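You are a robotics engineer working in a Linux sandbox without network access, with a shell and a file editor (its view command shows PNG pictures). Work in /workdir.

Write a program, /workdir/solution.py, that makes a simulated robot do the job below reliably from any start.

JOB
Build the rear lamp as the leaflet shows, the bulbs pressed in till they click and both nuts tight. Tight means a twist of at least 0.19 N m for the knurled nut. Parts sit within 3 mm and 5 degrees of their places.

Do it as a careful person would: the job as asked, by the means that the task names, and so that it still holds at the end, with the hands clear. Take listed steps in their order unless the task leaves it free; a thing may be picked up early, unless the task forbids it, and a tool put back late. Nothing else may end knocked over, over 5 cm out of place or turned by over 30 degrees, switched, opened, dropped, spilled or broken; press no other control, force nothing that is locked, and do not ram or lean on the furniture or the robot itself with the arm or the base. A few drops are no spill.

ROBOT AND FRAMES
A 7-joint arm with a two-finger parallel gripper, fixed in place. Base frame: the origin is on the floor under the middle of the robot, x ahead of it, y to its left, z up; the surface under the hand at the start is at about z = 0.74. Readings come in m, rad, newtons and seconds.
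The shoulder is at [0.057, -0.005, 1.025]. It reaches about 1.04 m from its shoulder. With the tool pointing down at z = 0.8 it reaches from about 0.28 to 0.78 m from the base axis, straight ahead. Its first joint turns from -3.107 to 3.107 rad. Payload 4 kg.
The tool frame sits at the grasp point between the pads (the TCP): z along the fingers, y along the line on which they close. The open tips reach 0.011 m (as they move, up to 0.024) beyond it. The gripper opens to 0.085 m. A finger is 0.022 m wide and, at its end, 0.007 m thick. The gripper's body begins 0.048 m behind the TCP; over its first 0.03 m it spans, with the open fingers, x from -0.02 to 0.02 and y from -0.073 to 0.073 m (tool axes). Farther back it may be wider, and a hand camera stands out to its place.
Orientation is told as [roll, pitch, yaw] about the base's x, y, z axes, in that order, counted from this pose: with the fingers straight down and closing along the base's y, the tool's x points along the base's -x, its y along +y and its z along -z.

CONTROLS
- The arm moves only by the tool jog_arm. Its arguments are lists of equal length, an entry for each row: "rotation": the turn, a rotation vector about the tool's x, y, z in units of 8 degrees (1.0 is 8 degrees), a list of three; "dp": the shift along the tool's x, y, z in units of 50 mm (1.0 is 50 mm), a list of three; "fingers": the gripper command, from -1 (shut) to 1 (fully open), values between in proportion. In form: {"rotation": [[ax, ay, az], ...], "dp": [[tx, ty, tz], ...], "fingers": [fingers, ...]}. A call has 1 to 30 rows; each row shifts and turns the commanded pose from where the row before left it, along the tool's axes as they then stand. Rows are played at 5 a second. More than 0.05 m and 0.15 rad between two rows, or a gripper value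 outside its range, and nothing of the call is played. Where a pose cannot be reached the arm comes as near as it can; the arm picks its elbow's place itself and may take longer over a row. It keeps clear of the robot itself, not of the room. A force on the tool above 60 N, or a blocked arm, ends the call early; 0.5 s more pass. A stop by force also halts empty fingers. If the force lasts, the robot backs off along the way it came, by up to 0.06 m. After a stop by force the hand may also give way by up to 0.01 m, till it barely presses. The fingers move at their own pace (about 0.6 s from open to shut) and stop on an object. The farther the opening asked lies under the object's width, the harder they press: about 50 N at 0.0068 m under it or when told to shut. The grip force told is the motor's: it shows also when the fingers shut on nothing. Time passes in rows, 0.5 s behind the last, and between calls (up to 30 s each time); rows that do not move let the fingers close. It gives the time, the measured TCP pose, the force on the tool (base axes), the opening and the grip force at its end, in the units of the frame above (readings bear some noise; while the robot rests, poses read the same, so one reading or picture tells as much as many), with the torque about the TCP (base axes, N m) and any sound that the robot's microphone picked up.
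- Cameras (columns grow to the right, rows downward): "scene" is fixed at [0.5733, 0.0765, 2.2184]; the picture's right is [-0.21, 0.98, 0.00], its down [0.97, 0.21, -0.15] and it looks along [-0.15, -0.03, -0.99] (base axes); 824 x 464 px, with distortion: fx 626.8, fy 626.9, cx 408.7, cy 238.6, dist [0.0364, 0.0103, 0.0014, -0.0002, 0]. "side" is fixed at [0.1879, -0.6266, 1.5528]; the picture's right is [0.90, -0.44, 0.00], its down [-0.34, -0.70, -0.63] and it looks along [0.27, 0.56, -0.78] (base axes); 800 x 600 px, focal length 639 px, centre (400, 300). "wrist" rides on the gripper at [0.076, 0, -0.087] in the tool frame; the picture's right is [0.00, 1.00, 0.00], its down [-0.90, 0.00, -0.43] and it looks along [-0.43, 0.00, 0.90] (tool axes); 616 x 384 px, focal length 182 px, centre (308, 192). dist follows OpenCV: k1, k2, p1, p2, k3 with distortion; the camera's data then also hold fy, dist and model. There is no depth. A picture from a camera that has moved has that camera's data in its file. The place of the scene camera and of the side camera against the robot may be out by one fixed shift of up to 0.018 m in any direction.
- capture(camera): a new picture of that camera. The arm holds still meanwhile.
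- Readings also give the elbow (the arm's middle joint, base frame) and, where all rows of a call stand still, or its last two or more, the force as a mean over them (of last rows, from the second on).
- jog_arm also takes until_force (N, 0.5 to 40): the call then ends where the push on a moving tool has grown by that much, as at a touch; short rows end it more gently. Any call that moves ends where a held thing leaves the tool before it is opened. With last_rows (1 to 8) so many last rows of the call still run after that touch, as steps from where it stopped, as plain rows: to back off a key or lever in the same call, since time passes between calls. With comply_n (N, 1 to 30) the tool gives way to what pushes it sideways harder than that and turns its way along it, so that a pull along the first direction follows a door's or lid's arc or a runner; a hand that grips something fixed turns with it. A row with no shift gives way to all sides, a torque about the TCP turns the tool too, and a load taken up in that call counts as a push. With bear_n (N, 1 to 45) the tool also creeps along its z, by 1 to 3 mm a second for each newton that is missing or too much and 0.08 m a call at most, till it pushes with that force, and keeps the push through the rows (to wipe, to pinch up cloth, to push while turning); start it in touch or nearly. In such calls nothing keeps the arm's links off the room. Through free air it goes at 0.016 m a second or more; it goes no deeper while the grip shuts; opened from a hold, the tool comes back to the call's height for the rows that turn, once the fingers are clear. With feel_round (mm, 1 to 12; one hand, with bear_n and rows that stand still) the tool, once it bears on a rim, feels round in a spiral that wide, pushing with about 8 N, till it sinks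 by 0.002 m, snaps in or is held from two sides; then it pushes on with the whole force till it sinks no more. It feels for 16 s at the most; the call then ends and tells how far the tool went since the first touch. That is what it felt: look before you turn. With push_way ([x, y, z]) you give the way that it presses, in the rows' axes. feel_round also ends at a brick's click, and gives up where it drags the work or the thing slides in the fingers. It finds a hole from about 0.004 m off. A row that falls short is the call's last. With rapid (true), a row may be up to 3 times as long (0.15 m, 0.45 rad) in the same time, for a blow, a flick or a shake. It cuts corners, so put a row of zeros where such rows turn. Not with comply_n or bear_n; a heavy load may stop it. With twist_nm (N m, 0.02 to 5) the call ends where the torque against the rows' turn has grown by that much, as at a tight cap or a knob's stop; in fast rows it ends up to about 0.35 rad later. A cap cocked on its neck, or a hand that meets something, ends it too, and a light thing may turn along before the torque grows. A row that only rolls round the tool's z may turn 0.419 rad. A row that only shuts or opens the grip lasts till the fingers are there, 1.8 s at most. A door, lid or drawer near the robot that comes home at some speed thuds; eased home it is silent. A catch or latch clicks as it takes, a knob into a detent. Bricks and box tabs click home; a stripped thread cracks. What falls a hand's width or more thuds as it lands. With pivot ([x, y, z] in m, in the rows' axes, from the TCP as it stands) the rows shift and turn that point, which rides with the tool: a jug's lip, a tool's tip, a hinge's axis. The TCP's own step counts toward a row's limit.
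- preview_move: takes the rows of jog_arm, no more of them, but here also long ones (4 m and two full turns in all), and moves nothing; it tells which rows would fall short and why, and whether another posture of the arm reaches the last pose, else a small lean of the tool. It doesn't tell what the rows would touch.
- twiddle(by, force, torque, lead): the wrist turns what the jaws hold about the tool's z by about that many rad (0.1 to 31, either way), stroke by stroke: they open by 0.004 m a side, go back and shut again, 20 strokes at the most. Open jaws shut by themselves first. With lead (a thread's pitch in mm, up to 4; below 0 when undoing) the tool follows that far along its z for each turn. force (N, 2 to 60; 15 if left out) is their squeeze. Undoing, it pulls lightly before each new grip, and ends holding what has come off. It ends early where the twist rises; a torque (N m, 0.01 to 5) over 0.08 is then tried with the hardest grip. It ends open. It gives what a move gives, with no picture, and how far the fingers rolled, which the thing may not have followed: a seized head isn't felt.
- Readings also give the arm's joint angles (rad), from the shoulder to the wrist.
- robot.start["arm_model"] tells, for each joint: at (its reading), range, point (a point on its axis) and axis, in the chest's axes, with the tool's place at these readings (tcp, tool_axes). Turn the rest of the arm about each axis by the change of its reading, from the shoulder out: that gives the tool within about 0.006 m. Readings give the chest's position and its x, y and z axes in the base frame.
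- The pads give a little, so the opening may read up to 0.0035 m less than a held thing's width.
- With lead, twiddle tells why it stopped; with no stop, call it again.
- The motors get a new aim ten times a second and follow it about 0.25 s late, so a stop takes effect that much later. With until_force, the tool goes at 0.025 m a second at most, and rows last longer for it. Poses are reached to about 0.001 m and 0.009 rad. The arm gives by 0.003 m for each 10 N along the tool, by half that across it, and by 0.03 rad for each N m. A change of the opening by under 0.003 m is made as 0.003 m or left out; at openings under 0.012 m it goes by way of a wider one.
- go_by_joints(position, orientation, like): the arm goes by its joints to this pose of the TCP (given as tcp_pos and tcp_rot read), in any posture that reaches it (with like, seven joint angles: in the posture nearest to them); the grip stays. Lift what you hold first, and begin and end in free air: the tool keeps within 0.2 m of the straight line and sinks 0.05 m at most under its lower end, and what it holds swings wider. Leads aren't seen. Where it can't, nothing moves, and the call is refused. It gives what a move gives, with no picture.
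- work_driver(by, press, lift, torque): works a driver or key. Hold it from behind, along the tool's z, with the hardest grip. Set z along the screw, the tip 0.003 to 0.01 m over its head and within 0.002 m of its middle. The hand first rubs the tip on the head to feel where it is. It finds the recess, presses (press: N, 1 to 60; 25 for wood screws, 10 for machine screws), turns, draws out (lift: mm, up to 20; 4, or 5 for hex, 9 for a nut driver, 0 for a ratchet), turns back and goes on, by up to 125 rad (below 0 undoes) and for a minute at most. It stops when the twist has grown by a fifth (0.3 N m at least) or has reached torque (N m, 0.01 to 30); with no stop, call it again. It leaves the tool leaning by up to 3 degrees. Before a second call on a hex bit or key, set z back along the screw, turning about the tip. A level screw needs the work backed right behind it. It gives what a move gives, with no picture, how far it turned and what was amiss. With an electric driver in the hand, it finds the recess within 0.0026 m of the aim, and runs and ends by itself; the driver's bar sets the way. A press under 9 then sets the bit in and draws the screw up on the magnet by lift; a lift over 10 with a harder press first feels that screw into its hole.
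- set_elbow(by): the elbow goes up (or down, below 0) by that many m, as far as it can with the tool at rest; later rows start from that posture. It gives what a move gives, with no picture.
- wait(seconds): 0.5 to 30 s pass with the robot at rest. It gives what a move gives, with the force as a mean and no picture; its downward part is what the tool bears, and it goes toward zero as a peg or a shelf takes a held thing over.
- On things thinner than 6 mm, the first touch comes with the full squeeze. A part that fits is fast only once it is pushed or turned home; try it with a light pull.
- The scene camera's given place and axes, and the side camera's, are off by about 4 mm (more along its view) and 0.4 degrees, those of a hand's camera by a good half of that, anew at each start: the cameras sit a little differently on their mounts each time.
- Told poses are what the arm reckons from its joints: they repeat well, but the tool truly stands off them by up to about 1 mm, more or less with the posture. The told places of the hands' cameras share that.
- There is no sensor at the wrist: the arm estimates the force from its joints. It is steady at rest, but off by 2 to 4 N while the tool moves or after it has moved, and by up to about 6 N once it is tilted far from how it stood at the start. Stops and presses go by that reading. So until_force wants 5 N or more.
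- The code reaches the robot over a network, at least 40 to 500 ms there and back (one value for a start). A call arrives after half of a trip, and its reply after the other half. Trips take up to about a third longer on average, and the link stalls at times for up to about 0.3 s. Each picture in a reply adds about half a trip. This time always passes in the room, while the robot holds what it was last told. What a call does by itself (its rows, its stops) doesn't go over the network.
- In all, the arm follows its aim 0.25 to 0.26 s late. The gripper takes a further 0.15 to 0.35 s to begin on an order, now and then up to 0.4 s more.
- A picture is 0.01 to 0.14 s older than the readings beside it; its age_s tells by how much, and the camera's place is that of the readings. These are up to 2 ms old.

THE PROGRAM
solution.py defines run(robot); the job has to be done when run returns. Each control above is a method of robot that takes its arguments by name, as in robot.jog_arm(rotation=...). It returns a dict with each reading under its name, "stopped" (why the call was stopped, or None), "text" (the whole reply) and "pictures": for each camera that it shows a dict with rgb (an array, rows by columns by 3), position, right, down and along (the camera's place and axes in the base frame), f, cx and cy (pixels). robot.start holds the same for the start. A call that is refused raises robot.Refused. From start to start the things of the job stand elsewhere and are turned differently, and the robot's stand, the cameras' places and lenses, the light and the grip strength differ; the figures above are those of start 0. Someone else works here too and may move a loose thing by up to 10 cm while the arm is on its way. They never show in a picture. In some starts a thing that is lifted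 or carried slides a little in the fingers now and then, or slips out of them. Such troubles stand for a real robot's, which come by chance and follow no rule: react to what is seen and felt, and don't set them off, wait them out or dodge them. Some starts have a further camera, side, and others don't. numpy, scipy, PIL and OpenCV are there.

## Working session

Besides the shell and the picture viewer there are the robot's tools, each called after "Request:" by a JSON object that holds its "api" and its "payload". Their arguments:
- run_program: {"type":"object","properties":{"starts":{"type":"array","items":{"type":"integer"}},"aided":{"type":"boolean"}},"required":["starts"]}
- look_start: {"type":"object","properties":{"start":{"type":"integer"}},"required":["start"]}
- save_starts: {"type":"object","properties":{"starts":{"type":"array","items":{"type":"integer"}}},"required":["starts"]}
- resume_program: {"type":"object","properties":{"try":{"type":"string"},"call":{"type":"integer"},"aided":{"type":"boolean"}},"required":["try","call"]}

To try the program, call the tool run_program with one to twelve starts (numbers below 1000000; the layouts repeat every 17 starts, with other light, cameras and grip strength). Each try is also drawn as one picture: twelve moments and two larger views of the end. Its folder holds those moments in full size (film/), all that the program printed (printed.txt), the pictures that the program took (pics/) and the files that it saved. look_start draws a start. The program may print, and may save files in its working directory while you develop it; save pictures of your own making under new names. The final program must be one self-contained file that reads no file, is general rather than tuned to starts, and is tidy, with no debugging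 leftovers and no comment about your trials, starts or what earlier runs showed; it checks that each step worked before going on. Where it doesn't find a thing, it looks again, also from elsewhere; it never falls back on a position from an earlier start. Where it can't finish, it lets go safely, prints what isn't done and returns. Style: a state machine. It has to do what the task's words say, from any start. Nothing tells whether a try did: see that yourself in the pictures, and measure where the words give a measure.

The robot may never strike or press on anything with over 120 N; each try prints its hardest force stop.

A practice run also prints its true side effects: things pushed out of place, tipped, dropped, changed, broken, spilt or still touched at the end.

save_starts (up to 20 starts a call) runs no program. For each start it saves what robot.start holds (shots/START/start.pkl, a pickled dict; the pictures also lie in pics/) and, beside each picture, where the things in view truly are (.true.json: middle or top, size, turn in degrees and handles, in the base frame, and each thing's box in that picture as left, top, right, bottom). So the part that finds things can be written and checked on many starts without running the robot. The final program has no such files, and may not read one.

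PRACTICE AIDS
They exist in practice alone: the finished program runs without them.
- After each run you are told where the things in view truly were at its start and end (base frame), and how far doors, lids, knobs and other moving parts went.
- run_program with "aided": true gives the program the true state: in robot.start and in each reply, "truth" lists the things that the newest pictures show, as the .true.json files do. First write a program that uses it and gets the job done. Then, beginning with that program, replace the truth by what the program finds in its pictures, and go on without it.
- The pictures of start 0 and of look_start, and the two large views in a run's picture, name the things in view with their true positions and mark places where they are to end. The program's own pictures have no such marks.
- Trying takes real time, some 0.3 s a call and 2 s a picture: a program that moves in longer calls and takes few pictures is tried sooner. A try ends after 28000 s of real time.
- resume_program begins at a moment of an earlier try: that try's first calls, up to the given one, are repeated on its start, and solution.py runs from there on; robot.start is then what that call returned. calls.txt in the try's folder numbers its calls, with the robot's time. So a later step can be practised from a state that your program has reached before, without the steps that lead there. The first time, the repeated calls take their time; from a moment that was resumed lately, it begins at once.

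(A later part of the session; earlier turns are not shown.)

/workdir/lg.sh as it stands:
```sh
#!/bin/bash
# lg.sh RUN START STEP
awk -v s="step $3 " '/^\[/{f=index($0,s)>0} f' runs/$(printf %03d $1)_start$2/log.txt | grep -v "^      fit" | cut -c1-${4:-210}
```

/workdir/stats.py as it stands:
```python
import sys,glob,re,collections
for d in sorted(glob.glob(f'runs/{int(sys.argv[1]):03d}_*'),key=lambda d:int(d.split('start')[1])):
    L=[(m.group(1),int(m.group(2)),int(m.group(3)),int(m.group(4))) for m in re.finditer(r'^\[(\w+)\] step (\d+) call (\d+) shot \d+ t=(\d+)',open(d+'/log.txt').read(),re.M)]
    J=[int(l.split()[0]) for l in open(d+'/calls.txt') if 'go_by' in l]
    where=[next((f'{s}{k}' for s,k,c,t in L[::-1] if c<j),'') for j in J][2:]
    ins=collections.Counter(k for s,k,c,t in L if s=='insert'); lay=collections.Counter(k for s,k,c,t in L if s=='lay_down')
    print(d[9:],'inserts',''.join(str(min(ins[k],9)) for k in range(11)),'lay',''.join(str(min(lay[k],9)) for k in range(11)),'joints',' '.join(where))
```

Request:
{"api": "run_program", "payload": {"starts": [69,71,72,73,74,76,77,79,80,82,83,84], "aided": true}}

```text
start 69: the program ran to its end; ended at 1660 s after 831 calls; force stops 0; side effects: none; picture: runs/029_start69/film.png
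truly, at the start (base frame, m): lamp gasket middle [0.283, 0.537, 0.756], turned 45.0 degrees; lamp reflector middle [0.262, 0.614, 0.762], turned -131.0 degrees; amber lens middle [0.572, 0.486, 0.756], turned 129.0 degrees; red lens middle [0.813, 0.231, 0.756], turned 56.0 degrees; white lens middle [0.504, 0.535, 0.756], turned -2.0 degrees; lamp bezel middle [0.133, 0.673, 0.757], turned 43.0 degrees; lamp bulb middle [0.554, 0.177, 0.749], turned 78.0 degrees; lamp bulb middle [0.655, 0.343, 0.749], turned 10.0 degrees; lamp bulb middle [0.838, 0.391, 0.749], turned -71.0 degrees; knurled nut middle [0.637, 0.266, 0.748], turned -32.0 degrees; knurled nut middle [0.41, 0.252, 0.748], turned -33.0 degrees
truly, at the end (base frame, m): lamp gasket middle [0.453, 0.383, 0.774], turned 135.0 degrees; lamp reflector middle [0.453, 0.382, 0.784], turned -45.0 degrees; amber lens middle [0.409, 0.426, 0.802], turned -97.0 degrees; red lens middle [0.454, 0.383, 0.802], turned 91.0 degrees; white lens middle [0.498, 0.338, 0.802], turned -122.0 degrees; lamp bezel middle [0.453, 0.383, 0.792], turned 135.0 degrees; knurled nut middle [0.541, 0.294, 0.803], turned -106.0 degrees; knurled nut middle [0.364, 0.47, 0.803], turned 90.0 degrees
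DROP; !the part left the fingers@3/203; !there is no bulb in the socket@3/208; DROP; !the part left the fingers@6/413; !the red lens is not in its place@6/425; slid@6; DROP; !the part left the fingers@7/540; !the white lens is not in its place@7/552; DROP; !the part left the fingers@10/742; !the nut is not in its place@10/754; the lamp is built@11/831

start 71: the program ran to its end; ended at 2076 s after 983 calls; force stops 0; side effects: none; picture: runs/029_start71/film.png
truly, at the start (base frame, m): lamp gasket middle [0.256, 0.565, 0.756], turned 38.0 degrees; lamp reflector middle [0.184, 0.636, 0.762], turned 45.0 degrees; amber lens middle [0.454, 0.555, 0.756], turned -44.0 degrees; red lens middle [0.587, 0.309, 0.756], turned -80.0 degrees; white lens middle [0.689, 0.39, 0.756], turned 139.0 degrees; lamp bezel middle [0.117, 0.685, 0.757], turned 46.0 degrees; lamp bulb middle [0.434, 0.262, 0.749], turned -131.0 degrees; lamp bulb middle [0.491, 0.499, 0.749], turned -130.0 degrees; lamp bulb middle [0.431, 0.171, 0.749], turned 175.0 degrees; knurled nut middle [0.539, 0.152, 0.748], turned 81.0 degrees; knurled nut middle [0.52, 0.203, 0.748], turned -32.0 degrees
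truly, at the end (base frame, m): lamp gasket middle [0.417, 0.417, 0.774], turned -45.0 degrees; lamp reflector middle [0.417, 0.417, 0.784], turned -45.0 degrees; amber lens middle [0.374, 0.461, 0.802], turned -90.0 degrees; red lens middle [0.418, 0.417, 0.802], turned 118.0 degrees; white lens middle [0.461, 0.373, 0.802], turned 63.0 degrees; lamp bezel middle [0.418, 0.418, 0.792], turned 135.0 degrees; knurled nut middle [0.505, 0.329, 0.803], turned 66.0 degrees; knurled nut middle [0.329, 0.506, 0.803], turned 96.0 degrees
DROP; !the part left the fingers@4/264; !there is no bulb in the socket@4/269; slid@4; DROP; !the part left the fingers@6/398; !the red lens is not in its place@6/410; DROP; !the part left the fingers@7/518; !the white lens is not in its place@7/530; DROP; !the part left the fingers@9/623; !the nut is not in its place@9/636; !the fingers did not close on the nut@10/701; !the fingers did not close on the nut@10/721; unseen@10; unseen@10; slid@10; !the nut does not go on from this hold@10/837; !the nut is no longer where it was@10/855; the lamp is built@11/983

start 72: the program ran to its end; ended at 1562 s after 838 calls; force stops 0; side effects: none; picture: runs/029_start72/film.png
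truly, at the start (base frame, m): lamp gasket middle [0.243, 0.484, 0.756], turned 52.0 degrees; lamp reflector middle [0.035, 0.672, 0.748], turned 44.0 degrees; amber lens middle [0.621, -0.02, 0.756], turned -141.0 degrees; red lens middle [0.845, 0.223, 0.756], turned 174.0 degrees; white lens middle [0.384, 0.138, 0.756], turned -79.0 degrees; lamp bezel middle [0.164, 0.552, 0.757], turned 42.0 degrees; lamp bulb middle [0.733, 0.17, 0.749], turned 155.0 degrees; lamp bulb middle [0.605, 0.279, 0.749], turned 147.0 degrees; lamp bulb middle [0.579, 0.452, 0.749], turned 111.0 degrees; knurled nut middle [0.291, 0.326, 0.748], turned 143.0 degrees; knurled nut middle [0.494, -0.027, 0.748], turned -165.0 degrees
truly, at the end (base frame, m): lamp gasket middle [0.417, 0.346, 0.774], turned 135.0 degrees; lamp reflector middle [0.418, 0.346, 0.784], turned 135.0 degrees; amber lens middle [0.374, 0.39, 0.802], turned 112.0 degrees; red lens middle [0.418, 0.347, 0.802], turned 101.0 degrees; white lens middle [0.462, 0.303, 0.802], turned -127.0 degrees; lamp bezel middle [0.418, 0.347, 0.792], turned 135.0 degrees; knurled nut middle [0.329, 0.435, 0.804], turned -113.0 degrees; knurled nut middle [0.37, 0.307, 0.753], turned -50.0 degrees
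9; !the bezel is not in its place@8/481; DROP; !the part left the fingers@9/591; !the nut is not in its place@9/603; !no way to take the nut@10/692; !the nut is no longer where it was@10/704; !something is in the way at the nut@10/719; !the nut is no longer where it was@10/736; !the nut is no longer where it was@10/753; !no way to take the nut@10/761; !no way to take the nut@10/768; !no way to take the nut@10/775; !no way to take the nut@10/784; !no way to take the nut@10/791; !no way to take the nut@10/798; !no way to take the nut@10/807; !no way to take the nut@10/814; !no way to take the nut@10/821; !something is in the way at the nut@10/835; not done: fit the nut, tighten the nuts@10/838

start 73: the program ran to its end; ended at 1521 s after 717 calls; force stops 0; side effects: none; picture: runs/029_start73/film.png
truly, at the start (base frame, m): lamp gasket middle [0.234, 0.634, 0.756], turned 42.0 degrees; lamp reflector middle [0.184, 0.707, 0.762], turned 45.0 degrees; amber lens middle [0.435, 0.261, 0.756], turned -30.0 degrees; red lens middle [0.823, 0.328, 0.756], turned -78.0 degrees; white lens middle [0.441, 0.604, 0.756], turned -10.0 degrees; lamp bezel middle [0.105, 0.808, 0.756], turned 50.0 degrees; lamp bulb middle [0.496, 0.293, 0.749], turned 8.0 degrees; lamp bulb middle [0.631, 0.449, 0.749], turned -133.0 degrees; lamp bulb middle [0.581, 0.188, 0.749], turned -15.0 degrees; knurled nut middle [0.535, 0.525, 0.748], turned -27.0 degrees; knurled nut middle [0.685, 0.284, 0.748], turned -33.0 degrees
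truly, at the end (base frame, m): lamp gasket middle [0.416, 0.488, 0.774], turned 135.0 degrees; lamp reflector middle [0.416, 0.488, 0.784], turned 135.0 degrees; amber lens middle [0.373, 0.533, 0.802], turned 104.0 degrees; red lens middle [0.417, 0.489, 0.802], turned 86.0 degrees; white lens middle [0.46, 0.445, 0.802], turned 97.0 degrees; lamp bezel middle [0.418, 0.489, 0.792], turned 135.0 degrees; knurled nut middle [0.505, 0.4, 0.803], turned 161.0 degrees; knurled nut middle [0.329, 0.576, 0.803], turned -24.0 degrees
slid@0; slid@1; slid@2; slid@3; DROP; !the part left the fingers@6/361; !the red lens is not in its place@6/373; DROP; !the part left the fingers@7/430; !the white lens is not in its place@7/443; slid@8; DROP; !the part left the fingers@9/550; !the nut is not in its place@9/562; DROP; !the part left the fingers@10/616; !the nut is not in its place@10/628; the lamp is built@11/717

start 74: the program ran to its end; ended at 3156 s after 2116 calls; force stops 0; side effects: none; picture: runs/029_start74/film.png
truly, at the start (base frame, m): lamp gasket middle [0.294, 0.543, 0.756], turned 46.0 degrees; lamp reflector middle [0.219, 0.601, 0.762], turned 45.0 degrees; amber lens middle [0.622, 0.4, 0.756], turned 106.0 degrees; red lens middle [0.821, 0.366, 0.756], turned 4.0 degrees; white lens middle [0.52, 0.473, 0.756], turned 8.0 degrees; lamp bezel middle [0.178, 0.704, 0.755], turned 47.0 degrees; lamp bulb middle [0.67, 0.197, 0.749], turned -107.0 degrees; lamp bulb middle [0.617, 0.03, 0.749], turned -139.0 degrees; lamp bulb middle [0.327, 0.252, 0.749], turned 113.0 degrees; knurled nut middle [0.304, 0.348, 0.748], turned -96.0 degrees; knurled nut middle [0.578, 0.099, 0.748], turned 87.0 degrees
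truly, at the end (base frame, m): lamp gasket middle [0.453, 0.381, 0.774], turned -45.0 degrees; lamp reflector middle [0.453, 0.381, 0.784], turned -45.0 degrees; amber lens middle [0.409, 0.425, 0.802], turned 60.0 degrees; red lens middle [0.453, 0.381, 0.802], turned -72.0 degrees; white lens middle [0.497, 0.338, 0.802], turned -36.0 degrees; lamp bezel middle [0.453, 0.382, 0.796], turned -45.0 degrees; knurled nut middle [0.648, 0.262, 0.748], turned 105.0 degrees; knurled nut middle [0.364, 0.47, 0.802], turned -83.0 degrees
e nut is not in its place@10/749; SLIP(bring); !the part left the fingers@10/769; !the nut is not in its place@10/779; slid@10; !the nut is not in its place@10/831; slid@10; !the nut does not go on from this hold@10/976; !the nut does not go on from this hold@10/1088; !the nut does not go on from this hold@10/1209; !the nut does not go on from this hold@10/1335; !the nut does not go on from this hold@10/1455; !the nut does not go on from this hold@10/1583; !the nut does not go on from this hold@10/1718; !the nut does not go on from this hold@10/1851; !the nut does not go on from this hold@10/1975; !the nut does not go on from this hold@10/2110; not done: fit the nut, tighten the nuts@10/2116

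start 76: the program ran to its end; ended at 1549 s after 766 calls; force stops 0; side effects: none; picture: runs/029_start76/film.png
truly, at the start (base frame, m): lamp gasket middle [0.512, 0.571, 0.756], turned 2.0 degrees; lamp reflector middle [0.53, 0.67, 0.762], turned 0.0 degrees; amber lens middle [0.602, 0.016, 0.756], turned -5.0 degrees; red lens middle [0.672, 0.299, 0.756], turned -134.0 degrees; white lens middle [0.446, 0.157, 0.756], turned 82.0 degrees; lamp bezel middle [0.52, 0.801, 0.755], turned 1.0 degrees; lamp bulb middle [0.762, -0.073, 0.749], turned 29.0 degrees; lamp bulb middle [0.617, -0.167, 0.749], turned 94.0 degrees; lamp bulb middle [0.446, 0.325, 0.749], turned -15.0 degrees; knurled nut middle [0.399, 0.424, 0.748], turned 30.0 degrees; knurled nut middle [0.66, 0.069, 0.748], turned -87.0 degrees
truly, at the end (base frame, m): lamp gasket middle [0.541, 0.349, 0.774], turned 90.0 degrees; lamp reflector middle [0.541, 0.349, 0.784], turned 90.0 degrees; amber lens middle [0.541, 0.411, 0.802], turned 169.0 degrees; red lens middle [0.541, 0.349, 0.802], turned 77.0 degrees; white lens middle [0.541, 0.287, 0.802], turned -158.0 degrees; lamp bezel middle [0.541, 0.349, 0.792], turned 90.0 degrees; knurled nut middle [0.54, 0.475, 0.803], turned 73.0 degrees; knurled nut middle [0.54, 0.225, 0.803], turned -159.0 degrees
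DROP; !the part left the fingers@0/49; !the gasket is not in its place@0/61; DROP; !the part left the fingers@2/158; !there is no bulb in the socket@2/163; !the bulb is no longer where it was@4/299; !go_by_joints was refused: it found no way there; no@4/328; DROP; !the part left the fingers@5/403; !the amber lens is not in its place@5/416; !go_by_joints was refused: it found no way there; no@6/482; slid@8; DROP; !the part left the fingers@10/675; !the nut is not in its place@10/687; the lamp is built@11/764

start 77: the program ran to its end; ended at 1833 s after 844 calls; force stops 0; side effects: none; picture: runs/029_start77/film.png
truly, at the start (base frame, m): lamp gasket middle [0.565, 0.164, 0.755], turned -13.0 degrees; lamp reflector middle [0.48, 0.27, 0.762], turned 0.0 degrees; amber lens middle [0.557, -0.437, 0.756], turned 45.0 degrees; red lens middle [0.573, -0.256, 0.756], turned 145.0 degrees; white lens middle [0.406, -0.466, 0.756], turned 104.0 degrees; lamp bezel middle [0.498, 0.367, 0.757], turned 8.0 degrees; lamp bulb middle [0.353, -0.173, 0.749], turned -24.0 degrees; lamp bulb middle [0.6, -0.104, 0.749], turned -2.0 degrees; lamp bulb middle [0.4, -0.151, 0.749], turned -3.0 degrees; knurled nut middle [0.393, -0.226, 0.748], turned -42.0 degrees; knurled nut middle [0.361, -0.305, 0.748], turned 138.0 degrees
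truly, at the end (base frame, m): lamp gasket middle [0.491, -0.051, 0.774], turned -90.0 degrees; lamp reflector middle [0.49, -0.05, 0.784], turned -90.0 degrees; amber lens middle [0.49, 0.012, 0.802], turned -34.0 degrees; red lens middle [0.491, -0.051, 0.802], turned -151.0 degrees; white lens middle [0.491, -0.112, 0.802], turned 158.0 degrees; lamp bezel middle [0.491, -0.05, 0.792], turned -90.0 degrees; knurled nut middle [0.49, 0.075, 0.803], turned 172.0 degrees; knurled nut middle [0.49, -0.175, 0.803], turned -5.0 degrees
DROP; !the part left the fingers@0/55; !the gasket is not in its place@0/67; slid@0; DROP; !the part left the fingers@1/123; !the reflector is not in its place@1/136; slid@3; DROP; !the part left the fingers@4/369; !there is no bulb in the socket@4/374; slid@4; slid@5; DROP; !the part left the fingers@7/515; !the white lens is not in its place@7/527; slid@7; SLIP(bring); !the part left the fingers@8/635; !the bezel is not in its place@8/645; the lamp is built@11/844

start 79: the program ran to its end; ended at 1564 s after 792 calls; force stops 0; side effects: none; picture: runs/029_start79/film.png
truly, at the start (base frame, m): lamp gasket middle [0.212, 0.527, 0.756], turned 46.0 degrees; lamp reflector middle [0.148, 0.601, 0.762], turned 45.0 degrees; amber lens middle [0.477, 0.441, 0.756], turned 96.0 degrees; red lens middle [0.503, 0.057, 0.756], turned -76.0 degrees; white lens middle [0.256, 0.316, 0.756], turned -56.0 degrees; lamp bezel middle [0.047, 0.663, 0.757], turned 56.0 degrees; lamp bulb middle [0.352, 0.191, 0.749], turned -101.0 degrees; lamp bulb middle [0.551, 0.355, 0.749], turned -29.0 degrees; lamp bulb middle [0.656, 0.291, 0.749], turned -144.0 degrees; knurled nut middle [0.418, 0.172, 0.748], turned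 13.0 degrees; knurled nut middle [0.609, 0.042, 0.748], turned 122.0 degrees
truly, at the end (base frame, m): lamp gasket middle [0.382, 0.381, 0.774], turned -45.0 degrees; lamp reflector middle [0.382, 0.381, 0.784], turned 135.0 degrees; amber lens middle [0.339, 0.425, 0.802], turned -125.0 degrees; red lens middle [0.382, 0.382, 0.802], turned 149.0 degrees; white lens middle [0.426, 0.338, 0.802], turned -101.0 degrees; lamp bezel middle [0.383, 0.382, 0.792], turned -45.0 degrees; knurled nut middle [0.47, 0.293, 0.803], turned -142.0 degrees; knurled nut middle [0.293, 0.47, 0.803], turned -126.0 degrees
SLIP(bring); !the part left the fingers@0/50; !the gasket is not in its place@0/60; DROP; !the part left the fingers@1/121; !the reflector is not in its place@1/133; !the bulb is no longer where it was@2/208; slid@2; DROP; !the part left the fingers@3/303; !there is no bulb in the socket@3/308; slid@3; DROP; !the part left the fingers@4/436; !there is no bulb in the socket@4/441; slid@4; DROP; !the part left the fingers@5/523; !the amber lens is not in its place@5/535; slid@7; the lamp is built@11/792

start 80: the program ran to its end; ended at 2408 s after 1314 calls; force stops 0; side effects: none; picture: runs/029_start80/film.png
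truly, at the start (base frame, m): lamp gasket middle [0.438, 0.214, 0.756], turned 2.0 degrees; lamp reflector middle [0.48, 0.32, 0.762], turned 0.0 degrees; amber lens middle [0.425, -0.446, 0.756], turned -46.0 degrees; red lens middle [0.345, -0.337, 0.756], turned 150.0 degrees; white lens middle [0.361, -0.028, 0.756], turned -77.0 degrees; lamp bezel middle [0.461, 0.417, 0.757], turned -3.0 degrees; lamp bulb middle [0.655, -0.245, 0.749], turned -133.0 degrees; lamp bulb middle [0.743, -0.329, 0.749], turned -35.0 degrees; lamp bulb middle [0.367, -0.189, 0.749], turned 43.0 degrees; knurled nut middle [0.393, 0.042, 0.748], turned -77.0 degrees; knurled nut middle [0.688, -0.404, 0.748], turned -162.0 degrees
truly, at the end (base frame, m): lamp gasket middle [0.491, 0.0, 0.774], turned 90.0 degrees; lamp reflector middle [0.49, 0.001, 0.784], turned 90.0 degrees; amber lens middle [0.49, 0.063, 0.802], turned -135.0 degrees; red lens middle [0.49, 0.001, 0.802], turned 75.0 degrees; white lens middle [0.49, -0.061, 0.802], turned -156.0 degrees; lamp bezel middle [0.491, 0.001, 0.792], turned -90.0 degrees; knurled nut middle [0.49, 0.125, 0.803], turned -77.0 degrees; knurled nut middle [0.49, -0.125, 0.803], turned -46.0 degrees
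 is no bulb in the socket@2/186; slid@2; DROP; !the part left the fingers@4/381; !there is no bulb in the socket@4/386; DROP; !the part left the fingers@5/512; !the amber lens is not in its place@5/524; slid@5; DROP; !the part left the fingers@6/587; !the red lens is not in its place@6/599; !the red lens is no longer where it was@6/617; !the red lens is not in sight@6/749; !the red lens is no longer where it was@6/761; !the red lens is no longer where it was@6/774; unseen@8; unseen@8; unseen@8; unseen@8; unseen@8; unseen@8; slid@8; unseen@8; unseen@8; unseen@8; unseen@8; unseen@8; unseen@8; unseen@8; unseen@8; slid@8; !the bezel does not go on from this hold@8/1100; the lamp is built@11/1314

start 82: the program ran to its end; ended at 1537 s after 816 calls; force stops 0; side effects: none; picture: runs/029_start82/film.png
truly, at the start (base frame, m): lamp gasket middle [0.498, 0.214, 0.756], turned -5.0 degrees; lamp reflector middle [0.48, 0.32, 0.762], turned 0.0 degrees; amber lens middle [0.655, -0.262, 0.756], turned 37.0 degrees; red lens middle [0.561, -0.427, 0.756], turned -95.0 degrees; white lens middle [0.622, 0.093, 0.756], turned 4.0 degrees; lamp bezel middle [0.492, 0.438, 0.757], turned 4.0 degrees; lamp bulb middle [0.374, -0.3, 0.749], turned 125.0 degrees; lamp bulb middle [0.329, -0.37, 0.749], turned 73.0 degrees; lamp bulb middle [0.708, -0.397, 0.749], turned 51.0 degrees; knurled nut middle [0.623, -0.075, 0.748], turned -5.0 degrees; knurled nut middle [0.352, -0.462, 0.748], turned -61.0 degrees
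truly, at the end (base frame, m): lamp gasket middle [0.49, -0.001, 0.774], turned 90.0 degrees; lamp reflector middle [0.49, -0.001, 0.784], turned 90.0 degrees; amber lens middle [0.489, 0.061, 0.802], turned 118.0 degrees; red lens middle [0.49, 0.0, 0.802], turned 174.0 degrees; white lens middle [0.491, -0.063, 0.802], turned 90.0 degrees; lamp bezel middle [0.506, 0.204, 0.749], turned -48.0 degrees; knurled nut middle [0.49, 0.125, 0.803], turned -74.0 degrees; knurled nut middle [0.49, -0.125, 0.803], turned -154.0 degrees
slid@0; slid@2; DROP; !the part left the fingers@5/399; !the amber lens is not in its place@5/411; DROP; !the part left the fingers@7/496; !the white lens is not in its place@7/508; DROP; !the part left the fingers@8/624; DROP; !the part left the fingers@9/651; !the nut is not in its place@9/664; slid@9; the lamp is built@11/816

start 83: the program ran to its end; ended at 1653 s after 779 calls; force stops 0; side effects: none; picture: runs/029_start83/film.png
truly, at the start (base frame, m): lamp gasket middle [0.202, 0.588, 0.756], turned 37.0 degrees; lamp reflector middle [0.148, 0.672, 0.762], turned 45.0 degrees; amber lens middle [0.471, 0.513, 0.756], turned -70.0 degrees; red lens middle [0.379, 0.284, 0.756], turned 131.0 degrees; white lens middle [0.791, 0.167, 0.756], turned 75.0 degrees; lamp bezel middle [0.091, 0.746, 0.757], turned 43.0 degrees; lamp bulb middle [0.59, 0.292, 0.749], turned -101.0 degrees; lamp bulb middle [0.542, 0.488, 0.749], turned 142.0 degrees; lamp bulb middle [0.707, 0.338, 0.749], turned 85.0 degrees; knurled nut middle [0.341, 0.387, 0.748], turned -169.0 degrees; knurled nut middle [0.439, 0.119, 0.748], turned -98.0 degrees
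truly, at the end (base frame, m): lamp gasket middle [0.382, 0.454, 0.774], turned 135.0 degrees; lamp reflector middle [0.382, 0.454, 0.784], turned 135.0 degrees; amber lens middle [0.338, 0.497, 0.802], turned -115.0 degrees; red lens middle [0.382, 0.454, 0.802], turned -34.0 degrees; white lens middle [0.425, 0.41, 0.802], turned -105.0 degrees; lamp bezel middle [0.382, 0.454, 0.792], turned 135.0 degrees; knurled nut middle [0.47, 0.364, 0.803], turned 154.0 degrees; knurled nut middle [0.293, 0.541, 0.803], turned 90.0 degrees
DROP; !the part left the fingers@1/106; !the reflector is not in its place@1/119; slid@1; !the bulb is no longer where it was@4/290; DROP; !the part left the fingers@4/343; !there is no bulb in the socket@4/348; !go_by_joints was refused: it found no way there; no@5/428; slid@5; DROP; !the part left the fingers@6/483; !the red lens is not in its place@6/495; DROP; !the part left the fingers@7/551; !the white lens is not in its place@7/563; the lamp is built@11/778

start 84: the program ran to its end; ended at 2189 s after 1333 calls; force stops 0; side effects: none; picture: runs/029_start84/film.png
truly, at the start (base frame, m): lamp gasket middle [0.315, 0.581, 0.756], turned 47.0 degrees; lamp reflector middle [0.254, 0.636, 0.762], turned 45.0 degrees; amber lens middle [0.401, 0.302, 0.756], turned 5.0 degrees; red lens middle [0.681, 0.398, 0.756], turned 44.0 degrees; white lens middle [0.621, 0.49, 0.756], turned 131.0 degrees; lamp bezel middle [0.165, 0.697, 0.757], turned 46.0 degrees; lamp bulb middle [0.488, 0.185, 0.749], turned -116.0 degrees; lamp bulb middle [0.767, 0.062, 0.749], turned -102.0 degrees; lamp bulb middle [0.738, 0.241, 0.749], turned -17.0 degrees; knurled nut middle [0.658, 0.105, 0.748], turned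 -104.0 degrees; knurled nut middle [0.319, 0.348, 0.748], turned 119.0 degrees
truly, at the end (base frame, m): lamp gasket middle [0.487, 0.417, 0.774], turned 135.0 degrees; lamp reflector middle [0.488, 0.417, 0.784], turned -45.0 degrees; amber lens middle [0.444, 0.46, 0.802], turned 140.0 degrees; red lens middle [0.488, 0.417, 0.802], turned -31.0 degrees; white lens middle [0.532, 0.373, 0.802], turned 56.0 degrees; lamp bezel middle [0.488, 0.417, 0.792], turned -45.0 degrees; knurled nut middle [0.399, 0.506, 0.804], turned -39.0 degrees; knurled nut middle [0.532, 0.202, 0.753], turned 28.0 degrees
ere it was@9/628; !the nut is no longer where it was@9/641; !the fingers did not close on the nut@9/664; !the nut is no longer where it was@9/681; DROP; !the part left the fingers@10/768; !the nut is not in its place@10/780; !the nut is no longer where it was@10/909; !the nut is not in sight@10/1059; !the fingers did not close on the nut@10/1088; !the nut is no longer where it was@10/1105; !the nut is no longer where it was@10/1122; !the fingers did not close on the nut@10/1145; !the nut is no longer where it was@10/1162; !the fingers did not close on the nut@10/1186; !the nut is no longer where it was@10/1199; !the nut is not in sight@10/1330; not done: fit the nut, tighten the nuts@10/1333
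```

```bash
cd /workdir; ./lg.sh 29 82 8 220 | tail -12; grep -n "fit \[" runs/029_start82/log.txt | tail -0; awk '/^\[check\] step 8/{f=1} f{print; if(++n>6) exit}' runs/029_start82/log.txt | cut -c1-200; echo; ./lg.sh 29 74 9 200 | tail -22; ./lg.sh 29 74 10 200 | head -50
```

```text
    found bezel [0.4936 0.4372 0.7571] tilt 0.00 [([0.492, 0.438, 0.757], 0)] cpu 5.9
[plan] step 8 call 611 shot 142 t=893 p=[0.517 0.337 0.865] q=[ 0.7  0.8  0.   1.3 -0.   1.1  0.2]
    grasp 0 cost 0.00 risk 0.00 ease 1.00 pitch 0.00 w 0.058/0.078 rest None plates 0 cpu 1.0
[take] step 8 call 611 shot 142 t=893 p=[0.517 0.337 0.865] q=[ 0.7  0.8  0.   1.3 -0.   1.1  0.2]
[bring] step 8 call 622 shot 144 t=907 p=[0.524 0.44  0.802] q=[ 0.8  1.   0.2  1.  -0.2  1.1 -0.6]
    INJECTED DROP at [0.5052 0.0885 0.8495] [ 0.0895 -0.0133  0.0776]
>> trouble: the part left the fingers
[recover] step 8 call 624 shot 144 t=910 p=[0.505 0.088 0.85 ] q=[ 0.5  0.6  0.5  1.8 -0.4  0.8 -0.9]
      #625 jog_arm t=913 p=[0.5049, 0.0883, 0.8412] F=[0.8, -0.6, 1.5] T=[0.13, 0.08, 0.12] w=0.0000/47 stop='touch' heard=None 
[check] step 8 call 627 shot 144 t=916 p=[0.506 0.088 0.902] q=[ 0.6  0.5  0.5  1.7 -0.3  1.  -0.9]
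    seen [-0.3 -0.7 -1.4] 0.005 end_step
    true [[139.0, -10.9, 13.1, 26]]
[check] step 8 call 627 shot 144 t=916 p=[0.506 0.088 0.902] q=[ 0.6  0.5  0.5  1.7 -0.3  1.  -0.9]
      fit [ 0.1 -0.3  0.  -0.  -0.   0.3] share 0.77 n 40
      fit [-0.3 -0.4 -1.4 -2.8 -3.9  3.3] share 0.62 n 63
      fit [-0.3 -0.1  1.   0.9 -4.9 -2.5] share 0.61 n 60
      fit [ 0.1 -0.7 -2.4 -3.1  4.5  1.8] share 0.61 n 60
    seen [-0.3 -0.7 -1.4] 0.005 end_step
    true [[139.0, -10.9, 13.1, 26]]

[plan] step 9 call 675 shot 153 t=970 p=[0.542 0.    0.864] q=[ 0.3  0.6  0.5  1.7 -0.4  0.9  0.5]
    grasp 18 cost 0.00 risk 0.00 ease 1.00 pitch 0.00 w 0.026/0.044 rest None plates 0 cpu 0.5
[take] step 9 call 675 shot 153 t=970 p=[0.542 0.    0.864] q=[ 0.3  0.6  0.5  1.7 -0.4  0.9  0.5]
[bring] step 9 call 688 shot 155 t=988 p=[0.58  0.098 0.8  ] q=[ 0.7  1.   1.   1.5 -0.9  1.1 -1.6]
      held [-0.  -0.  21.2] now [ 0.  -0.   3.4] 0.1 SLID TRUE [ 1.3 -0.9  2.9] 0
    lined up [125.3   0.7  39.3 151.3  15.7  39.3]
[insert] step 9 call 696 shot 156 t=1001 p=[0.364 0.469 0.844] q=[ 1.2  0.8  0.4  1.4 -0.3  1.   0. ]
      height 39.3 (enough 32.0)
      #697 jog_arm t=1004 p=[0.3638, 0.4701, 0.8346] F=[0.2, -0.3, 2.8] T=[0.23, 0.11, 0.04] w=0.0252/16 stop='touch' heard=None 
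      height 30.0 (enough 32.0)
[run_down] step 9 call 697 shot 156 t=1004 p=[0.364 0.47  0.835] q=[ 1.2  0.8  0.4  1.4 -0.4  1.   0.1]
      #698 twiddle t=1067 p=[0.3638, 0.4703, 0.8337] F=[0.5, -1.1, 1.7] T=[0.35, 0.17, -0.03] w=0.0379/0 stop='' heard=None 15.708
      #699 twiddle t=1126 p=[0.3642, 0.4698, 0.8332] F=[-0.8, -0.3, -0.1] T=[0.21, -0.11, 0.09] w=0.0379/0 stop='' heard=None 12.566
      #700 twiddle t=1172 p=[0.3635, 0.4724, 0.8364] F=[0.9, -0.4, 1.9] T=[0.13, 0.12, 0.0] w=0.0000/42 stop='the grip shut on nothing' heard=None 6.283
[check] step 9 call 702 shot 156 t=1175 p=[0.363 0.472 0.897] q=[ 0.9  0.7 -0.2  1.3  0.1  1.1 -0.3]
    seen [ 0.4 -1.6  5.8] 0.009 run_down_further
    true [[81.9, 128.8, -23.8, 0], [125.8, 0.1, 32.2, 0]]
[run_down_further] step 9 call 704 shot 157 t=1176 p=[0.363 0.472 0.896] q=[ 0.9  0.7 -0.2  1.3  0.1  1.1 -0.3]
      #711 twiddle t=1255 p=[0.3641, 0.4697, 0.8286] F=[1.3, 0.6, 0.9] T=[-0.01, 0.28, 0.04] w=0.0379/0 stop='the twist at the wrist rose to the torque asked for' heard=None 14.765
[check] step 9 call 713 shot 157 t=1258 p=[0.364 0.469 0.889] q=[ 1.1  0.7  0.2  1.3 -0.2  1.1 -1.5]
    seen [-0.1 -0.  -0.7] 0.002 end_step
    true [[81.9, 128.8, -23.8, 0], [125.8, 0.1, 30.2, 0]]
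[find] step 10 call 715 shot 158 t=1259 p=[0.364 0.469 0.889] q=[ 1.1  0.7  0.2  1.3 -0.2  1.1 -1.5]
    found nut [0.3043 0.3465 0.7471] tilt 0.00 [([0.304, 0.348, 0.748], 0), ([0.364, 0.47, 0.802], 0)] cpu 1.5
[plan] step 10 call 724 shot 162 t=1269 p=[0.346 0.254 0.863] q=[ 0.6  0.4 -0.2  2.   0.1  0.7  0.1]
    grasp 90 cost 0.00 risk 0.00 ease 0.76 pitch 0.00 w 0.026/0.044 rest None plates 0 cpu 0.6
[take] step 10 call 724 shot 162 t=1269 p=[0.346 0.254 0.863] q=[ 0.6  0.4 -0.2  2.   0.1  0.7  0.1]
[bring] step 10 call 735 shot 164 t=1283 p=[0.304 0.346 0.8  ] q=[ 0.7  0.7 -0.4  1.9  0.5  0.7  0.7]
    INJECTED DROP at [0.3041 0.3468 0.8184] [0.081  0.1296 0.0466]
>> trouble: the part left the fingers
[recover] step 10 call 737 shot 164 t=1284 p=[0.304 0.347 0.818] q=[ 0.6  0.6 -0.5  1.9  0.4  0.7  0.7]
      #738 jog_arm t=1289 p=[0.3044, 0.347, 0.7804] F=[0.0, -0.8, 2.0] T=[0.15, -0.08, 0.09] w=0.0232/0 stop='touch' heard=None 
[check] step 10 call 740 shot 164 t=1291 p=[0.304 0.346 0.841] q=[ 0.6  0.6 -0.5  1.9  0.4  0.8  0.8]
>> trouble: the nut is not in its place
[recover] step 10 call 749 shot 167 t=1301 p=[0.539 0.186 0.888] q=[ 0.3  0.6 -0.1  1.5  0.1  1.   0.1]
[find] step 10 call 750 shot 167 t=1302 p=[0.539 0.186 0.94 ] q=[ 0.3  0.6 -0.1  1.4  0.1  1.1  0.1]
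    found nut [0.3045 0.3462 0.7471] tilt 0.00 [([0.304, 0.348, 0.748], 0), ([0.364, 0.47, 0.802], 0)] cpu 0.4
[plan] step 10 call 756 shot 169 t=1309 p=[0.345 0.25  0.864] q=[ 0.5  0.4 -0.2  2.   0.2  0.7  0.1]
    grasp 90 cost 0.00 risk 0.00 ease 0.76 pitch 0.00 w 0.026/0.044 rest None plates 0 cpu 0.5
[take] step 10 call 756 shot 169 t=1309 p=[0.345 0.25  0.864] q=[ 0.5  0.4 -0.2  2.   0.2  0.7  0.1]
[bring] step 10 call 767 shot 171 t=1324 p=[0.305 0.346 0.8  ] q=[ 0.6  0.7 -0.5  1.9  0.5  0.7  0.7]
      #768 jog_arm t=1326 p=[0.3672, 0.3455, 0.8353] F=[0.1, -1.2, -0.4] T=[0.12, 0.01, -0.15] w=0.0216/0 stop='stopped in row 6: the held thing left the tool; the commanded pose is now the measured o
>> trouble: the part left the fingers
[recover] step 10 call 769 shot 171 t=1328 p=[0.367 0.345 0.835] q=[ 0.6  0.7 -0.4  1.7  0.3  0.8  0.5]
[check] step 10 call 770 shot 171 t=1329 p=[0.367 0.345 0.885] q=[ 0.6  0.6 -0.4  1.7  0.3  0.9  0.5]
>> trouble: the nut is not in its place
[recover] step 10 call 779 shot 174 t=1338 p=[0.539 0.186 0.889] q=[ 0.3  0.6 -0.1  1.5  0.1  1.   0.1]
[find] step 10 call 780 shot 174 t=1339 p=[0.539 0.186 0.939] q=[ 0.3  0.6 -0.1  1.4  0.1  1.1  0.1]
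    found nut [0.3762 0.3461 0.7471] tilt 0.00 [([0.376, 0.347, 0.748], 0), ([0.364, 0.47, 0.802], 0)] cpu 0.4
[plan] step 10 call 786 shot 176 t=1346 p=[0.398 0.244 0.864] q=[ 0.5  0.5 -0.2  1.9  0.2  0.8  0.1]
    grasp 63 cost 0.00 risk 0.00 ease 1.00 pitch 0.00 w 0.026/0.044 rest None plates 0 cpu 0.2
[take] step 10 call 786 shot 176 t=1346 p=[0.398 0.244 0.864] q=[ 0.5  0.5 -0.2  1.9  0.2  0.8  0.1]
[bring] step 10 call 799 shot 178 t=1361 p=[0.375 0.345 0.801] q=[ 0.7  0.7 -0.1  1.8  0.1  0.7 -0.4]
      held [ 0.6 -0.  21.8] now [ 0.  -0.   3.9] 0.2 SLID TRUE [ 1.3 -0.9  1.7] 0
    lined up [-124.8   -0.5   38.4 -150.9  -15.4   38.5]
[insert] step 10 call 808 shot 179 t=1372 p=[0.541 0.293 0.844] q=[ 0.5  0.8 -0.1  1.4  0.1  1.  -0.3]
      height 38.4 (enough 32.0)
      height 32.3 (enough 32.0)
[bring] step 10 call 811 shot 179 t=1378 p=[0.541 0.292 0.845] q=[ 0.5  0.8 -0.1  1.4  0.1  1.  -0.3]
      held [ 0.6 -0.  21.8] now [0.  0.  4.1] 0.2  TRUE [ 1.  -1.4 -0.2] 13
    lined up [-125.     0.5   39.1 -150.9  -14.6   39.1]
[insert] step 10 call 817 shot 180 t=1383 p=[0.54  0.292 0.845] q=[ 0.5  0.8 -0.1  1.4  0.1  1.  -0.3]
      height 39.1 (enough 32.0)
      #818 jog_arm t=1386 p=[0.5402, 0.2924, 0.8379] F=[0.2, -0.7, 2.4] T=[0.24, -0.01, 0.19] w=0.0252/16 stop='touch' heard=None 
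      height 32.0 (enough 32.0)
[run_down] step 10 call 818 shot 180 t=1386 p=[0.54  0.292 0.838] q=[ 0.5  0.8 -0.1  1.4  0.1  1.  -0.3]
      #819 twiddle t=1449 p=[0.5409, 0.2938, 0.8414] F=[1.1, -2.2, 0.6] T=[0.48, 0.12, 0.09] w=0.0379/0 stop='' heard=None 15.708
      #820 twiddle t=1522 p=[0.5425, 0.2908, 0.8504] F=[-0.5, -1.5, 1.8] T=[0.38, -0.08, 0.02] w=0.0000/42 stop='the grip shut on nothing' heard=None 12.392
[check] step 10 call 822 shot 180 t=1524 p=[0.542 0.291 0.911] q=[ 0.5  0.7 -0.1  1.3  0.1  1.2 -0.2]
>> trouble: the nut is not in its place
[recover] step 10 call 831 shot 183 t=1532 p=[0.539 0.185 0.888] q=[ 0.3  0.6 -0.1  1.5  0.1  1.   0.1]
[find] step 10 call 832 shot 183 t=1534 p=[0.539 0.185 0.938] q=[ 0.3  0.6 -0.1  1.4  0.1  1.1  0.1]
```

```bash
cd /workdir && ./lg.sh 29 72 10 230 | grep -v "^\[recover" | head -70; python3 stats.py 29
```

```text
[find] step 10 call 653 shot 146 t=1272 p=[0.328 0.435 0.887] q=[ 1.2  0.6  0.4  1.5 -0.3  1.  -2. ]
      fallen near [0.0415 0.5361 0.7718] -> None None [([0.329, 0.435, 0.804], 0), ([0.37, 0.307, 0.753], 90)] cpu 3.9
      fallen near [0.1835 0.3953 0.7718] -> None None [([0.329, 0.435, 0.804], 0), ([0.37, 0.307, 0.753], 90)] cpu 3.6
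      fallen near [0.3255 0.2545 0.7718] -> [0.3725 0.3098 0.75  ] [-0.5729 -0.6053  0.5527] [([0.329, 0.435, 0.804], 0), ([0.37, 0.307, 0.753], 90)] cpu 3.7
    found nut [0.3689 0.306  0.7472] tilt 0.00 [([0.329, 0.435, 0.804], 0), ([0.37, 0.307, 0.753], 90)] cpu 16.5
[plan] step 10 call 692 shot 162 t=1345 p=[0.401 0.211 0.864] q=[ 0.6  0.5  0.1  1.9 -0.   0.8  0.3]
>> trouble: no way to take the nut
[find] step 10 call 693 shot 162 t=1347 p=[0.401 0.211 0.915] q=[ 0.6  0.4  0.1  1.9 -0.   0.9  0.3]
      fallen near [0.3689 0.306  0.74  ] -> [0.3708 0.3091 0.7488] [-0.6954 -0.5191  0.497 ] [([0.329, 0.435, 0.804], 0), ([0.37, 0.307, 0.753], 90)] cpu 3.6
    found nut [0.3708 0.3091 0.7488] tilt 1.05 [([0.329, 0.435, 0.804], 0), ([0.37, 0.307, 0.753], 90)] cpu 4.0
[plan] step 10 call 699 shot 164 t=1354 p=[0.393 0.202 0.864] q=[ 0.6  0.4  0.1  2.  -0.   0.7  0.3]
    grasp 0 cost 0.00 risk 3.16 ease 0.81 pitch 0.00 w 0.026/0.044 rest [0.3984 0.1974 0.7424] plates 0 cpu 0.8
[take] step 10 call 701 shot 166 t=1354 p=[0.393 0.202 0.864] q=[ 0.6  0.4  0.1  2.  -0.   0.7  0.3]
>> trouble: the nut is no longer where it was
[find] step 10 call 705 shot 167 t=1366 p=[0.367 0.306 0.861] q=[ 0.8  0.5  0.1  1.8 -0.1  0.8 -0.1]
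      fallen near [0.3758 0.3128 0.7453] -> [0.3714 0.3083 0.7479] [-0.4931 -0.6467  0.5819] [([0.329, 0.435, 0.804], 0), ([0.37, 0.307, 0.753], 90)] cpu 3.8
    found nut [0.3714 0.3083 0.7479] tilt 0.95 [([0.329, 0.435, 0.804], 0), ([0.37, 0.307, 0.753], 90)] cpu 4.1
[plan] step 10 call 712 shot 169 t=1374 p=[0.4   0.209 0.864] q=[ 0.6  0.4  0.1  1.9 -0.   0.8  0.3]
    grasp 0 cost 0.00 risk 3.22 ease 0.81 pitch 0.00 w 0.026/0.044 rest [0.3986 0.1979 0.7423] plates 0 cpu 0.8
[take] step 10 call 714 shot 171 t=1374 p=[0.4   0.209 0.864] q=[ 0.6  0.4  0.1  1.9 -0.   0.8  0.3]
      #719 jog_arm t=1388 p=[0.3697, 0.3048, 0.7719] F=[-1.4, 1.6, 1.8] T=[-0.26, -0.39, 0.14] w=0.0444/0 stop='touch' heard=None 
>> trouble: something is in the way at the nut
[find] step 10 call 720 shot 172 t=1389 p=[0.37  0.304 0.822] q=[ 0.8  0.6  0.   1.9 -0.   0.7  0.2]
      fallen near [0.3749 0.313  0.7437] -> [0.3714 0.3091 0.7496] [-0.551  -0.5786  0.6014] [([0.329, 0.435, 0.804], 0), ([0.37, 0.307, 0.753], 90)] cpu 3.6
    found nut [0.3714 0.3091 0.7496] tilt 0.93 [([0.329, 0.435, 0.804], 0), ([0.37, 0.307, 0.753], 90)] cpu 3.9
[plan] step 10 call 727 shot 174 t=1398 p=[0.398 0.209 0.863] q=[ 0.6  0.4  0.   1.9 -0.   0.7  0.3]
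    grasp 0 cost 0.00 risk 4.93 ease 0.83 pitch 0.00 w 0.026/0.044 rest [0.3986 0.1977 0.7423] plates 0 cpu 0.7
[take] step 10 call 729 shot 176 t=1398 p=[0.398 0.209 0.863] q=[ 0.6  0.4  0.   1.9 -0.   0.7  0.3]
>> trouble: the nut is no longer where it was
[find] step 10 call 737 shot 178 t=1415 p=[0.368 0.305 0.82 ] q=[ 0.8  0.6  0.   1.9 -0.   0.7  0.1]
      fallen near [0.3754 0.3132 0.7453] -> [0.371  0.308  0.7517] [-0.67   -0.5763  0.468 ] [([0.329, 0.435, 0.804], 0), ([0.37, 0.307, 0.753], 90)] cpu 3.5
    found nut [0.371  0.308  0.7517] tilt 1.08 [([0.329, 0.435, 0.804], 0), ([0.37, 0.307, 0.753], 90)] cpu 3.8
[plan] step 10 call 744 shot 180 t=1423 p=[0.399 0.21  0.863] q=[ 0.6  0.4  0.1  1.9 -0.   0.7  0.3]
    grasp 0 cost 0.00 risk 2.44 ease 0.83 pitch 0.00 w 0.026/0.044 rest [0.3985 0.1975 0.7424] plates 0 cpu 0.7
[take] step 10 call 746 shot 182 t=1423 p=[0.399 0.21  0.863] q=[ 0.6  0.4  0.1  1.9 -0.   0.7  0.3]
>> trouble: the nut is no longer where it was
[find] step 10 call 754 shot 184 t=1440 p=[0.367 0.304 0.822] q=[ 0.8  0.6  0.1  1.9 -0.1  0.7 -0. ]
    found nut [0.3703 0.3042 0.7472] tilt 0.00 [([0.329, 0.435, 0.804], 0), ([0.37, 0.307, 0.753], 90)] cpu 0.4
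[plan] step 10 call 761 shot 186 t=1448 p=[0.399 0.208 0.863] q=[ 0.6  0.4  0.1  1.9 -0.   0.7  0.3]
>> trouble: no way to take the nut
[find] step 10 call 762 shot 186 t=1450 p=[0.398 0.208 0.914] q=[ 0.6  0.4  0.1  1.9 -0.   0.9  0.3]
      fallen near [0.3703 0.3042 0.74  ] -> [0.3711 0.3117 0.7536] [-0.4452 -0.7678  0.4608] [([0.329, 0.435, 0.804], 0), ([0.37, 0.307, 0.753], 90)] cpu 3.4
    found nut [0.3711 0.3117 0.7536] tilt 1.09 [([0.329, 0.435, 0.804], 0), ([0.37, 0.307, 0.753], 90)] cpu 3.7
[plan] step 10 call 768 shot 188 t=1457 p=[0.392 0.2   0.863] q=[ 0.6  0.4  0.   2.  -0.   0.7  0.3]
>> trouble: no way to take the nut
[find] step 10 call 769 shot 188 t=1462 p=[0.392 0.2   0.914] q=[ 0.6  0.3  0.1  1.9 -0.   0.9  0.3]
    found nut [0.3707 0.3044 0.7472] tilt 0.00 [([0.329, 0.435, 0.804], 0), ([0.37, 0.307, 0.753], 90)] cpu 0.4
[plan] step 10 call 775 shot 190 t=1469 p=[0.397 0.214 0.864] q=[ 0.6  0.5  0.   1.9 -0.   0.7  0.2]
>> trouble: no way to take the nut
[find] step 10 call 776 shot 190 t=1471 p=[0.398 0.214 0.914] q=[ 0.6  0.4  0.   1.9 -0.   0.9  0.2]
      fallen near [0.3707 0.3044 0.74  ] -> [0.3732 0.308  0.7549] [-0.6141 -0.6541  0.4418] [([0.329, 0.435, 0.804], 0), ([0.37, 0.307, 0.753], 90)] cpu 3.4
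    found nut [0.3732 0.308  0.7549] tilt 1.11 [([0.329, 0.435, 0.804], 0), ([0.37, 0.307, 0.753], 90)] cpu 3.8
[plan] step 10 call 782 shot 192 t=1478 p=[0.393 0.2   0.864] q=[ 0.6  0.4  0.   2.  -0.   0.7  0.3]
>> trouble: no way to take the nut
[find] step 10 call 785 shot 194 t=1485 p=[0.393 0.2   0.914] q=[ 0.6  0.3  0.   1.9 -0.   0.9  0.2]
    found nut [0.369  0.3062 0.7472] tilt 0.00 [([0.329, 0.435, 0.804], 0), ([0.37, 0.307, 0.753], 90)] cpu 0.4
[plan] step 10 call 791 shot 196 t=1492 p=[0.4   0.209 0.864] q=[ 0.5  0.5 -0.   1.9 -0.   0.7  0.2]
>> trouble: no way to take the nut
[find] step 10 call 792 shot 196 t=1494 p=[0.4   0.209 0.914] q=[ 0.5  0.4 -0.   1.9  0.   0.9  0.2]
    found nut [0.3708 0.3048 0.7472] tilt 0.00 [([0.329, 0.435, 0.804], 0), ([0.37, 0.307, 0.753], 90)] cpu 0.4
[plan] step 10 call 798 shot 198 t=1501 p=[0.392 0.203 0.864] q=[ 0.5  0.4 -0.   2.   0.   0.7  0.2]
>> trouble: no way to take the nut
[find] step 10 call 799 shot 198 t=1503 p=[0.392 0.203 0.914] q=[ 0.5  0.3 -0.   1.9  0.   0.9  0.2]
      fallen near [0.3708 0.3048 0.74  ] -> [0.3717 0.3083 0.7528] [-0.6789 -0.616   0.3996] [([0.329, 0.435, 0.804], 0), ([0.37, 0.307, 0.753], 90)] cpu 3.6
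    found nut [0.3717 0.3083 0.7528] tilt 1.16 [([0.329, 0.435, 0.804], 0), ([0.37, 0.307, 0.753], 90)] cpu 3.9
[plan] step 10 call 805 shot 200 t=1510 p=[0.393 0.201 0.864] q=[ 0.5  0.4 -0.   2.   0.   0.7  0.2]
>> trouble: no way to take the nut
[find] step 10 call 808 shot 202 t=1517 p=[0.393 0.201 0.914] q=[ 0.5  0.3 -0.   1.9  0.   0.9  0.2]
    found nut [0.3701 0.3067 0.7472] tilt 0.00 [([0.329, 0.435, 0.804], 0), ([0.37, 0.307, 0.753], 90)] cpu 0.4
[plan] step 10 call 814 shot 204 t=1524 p=[0.4   0.209 0.864] q=[ 0.5  0.5 -0.1  1.9  0.   0.7  0.2]
start69 inserts 11111111111 lay 00021022000 joints survey0
start71 inserts 11111111119 lay 00102020002 joints survey0
start72 inserts 11111111110 lay 00001000200 joints survey0
start73 inserts 11121111111 lay 00010000000 joints survey0
start74 inserts 11141111119 lay 00121000109 joints survey0
start76 inserts 11111111111 lay 00101010000 joints survey0
start77 inserts 11111111111 lay 00111002000 joints survey0
start79 inserts 11112111111 lay 00211000000 joints survey0
start80 inserts 11111111911 lay 00312030101 joints survey0
start82 inserts 72111111051 lay 00001002000 joints survey0
start83 inserts 21111111111 lay 00102000000 joints survey0
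start84 inserts 11111111110 lay 00112000011 joints survey0
```

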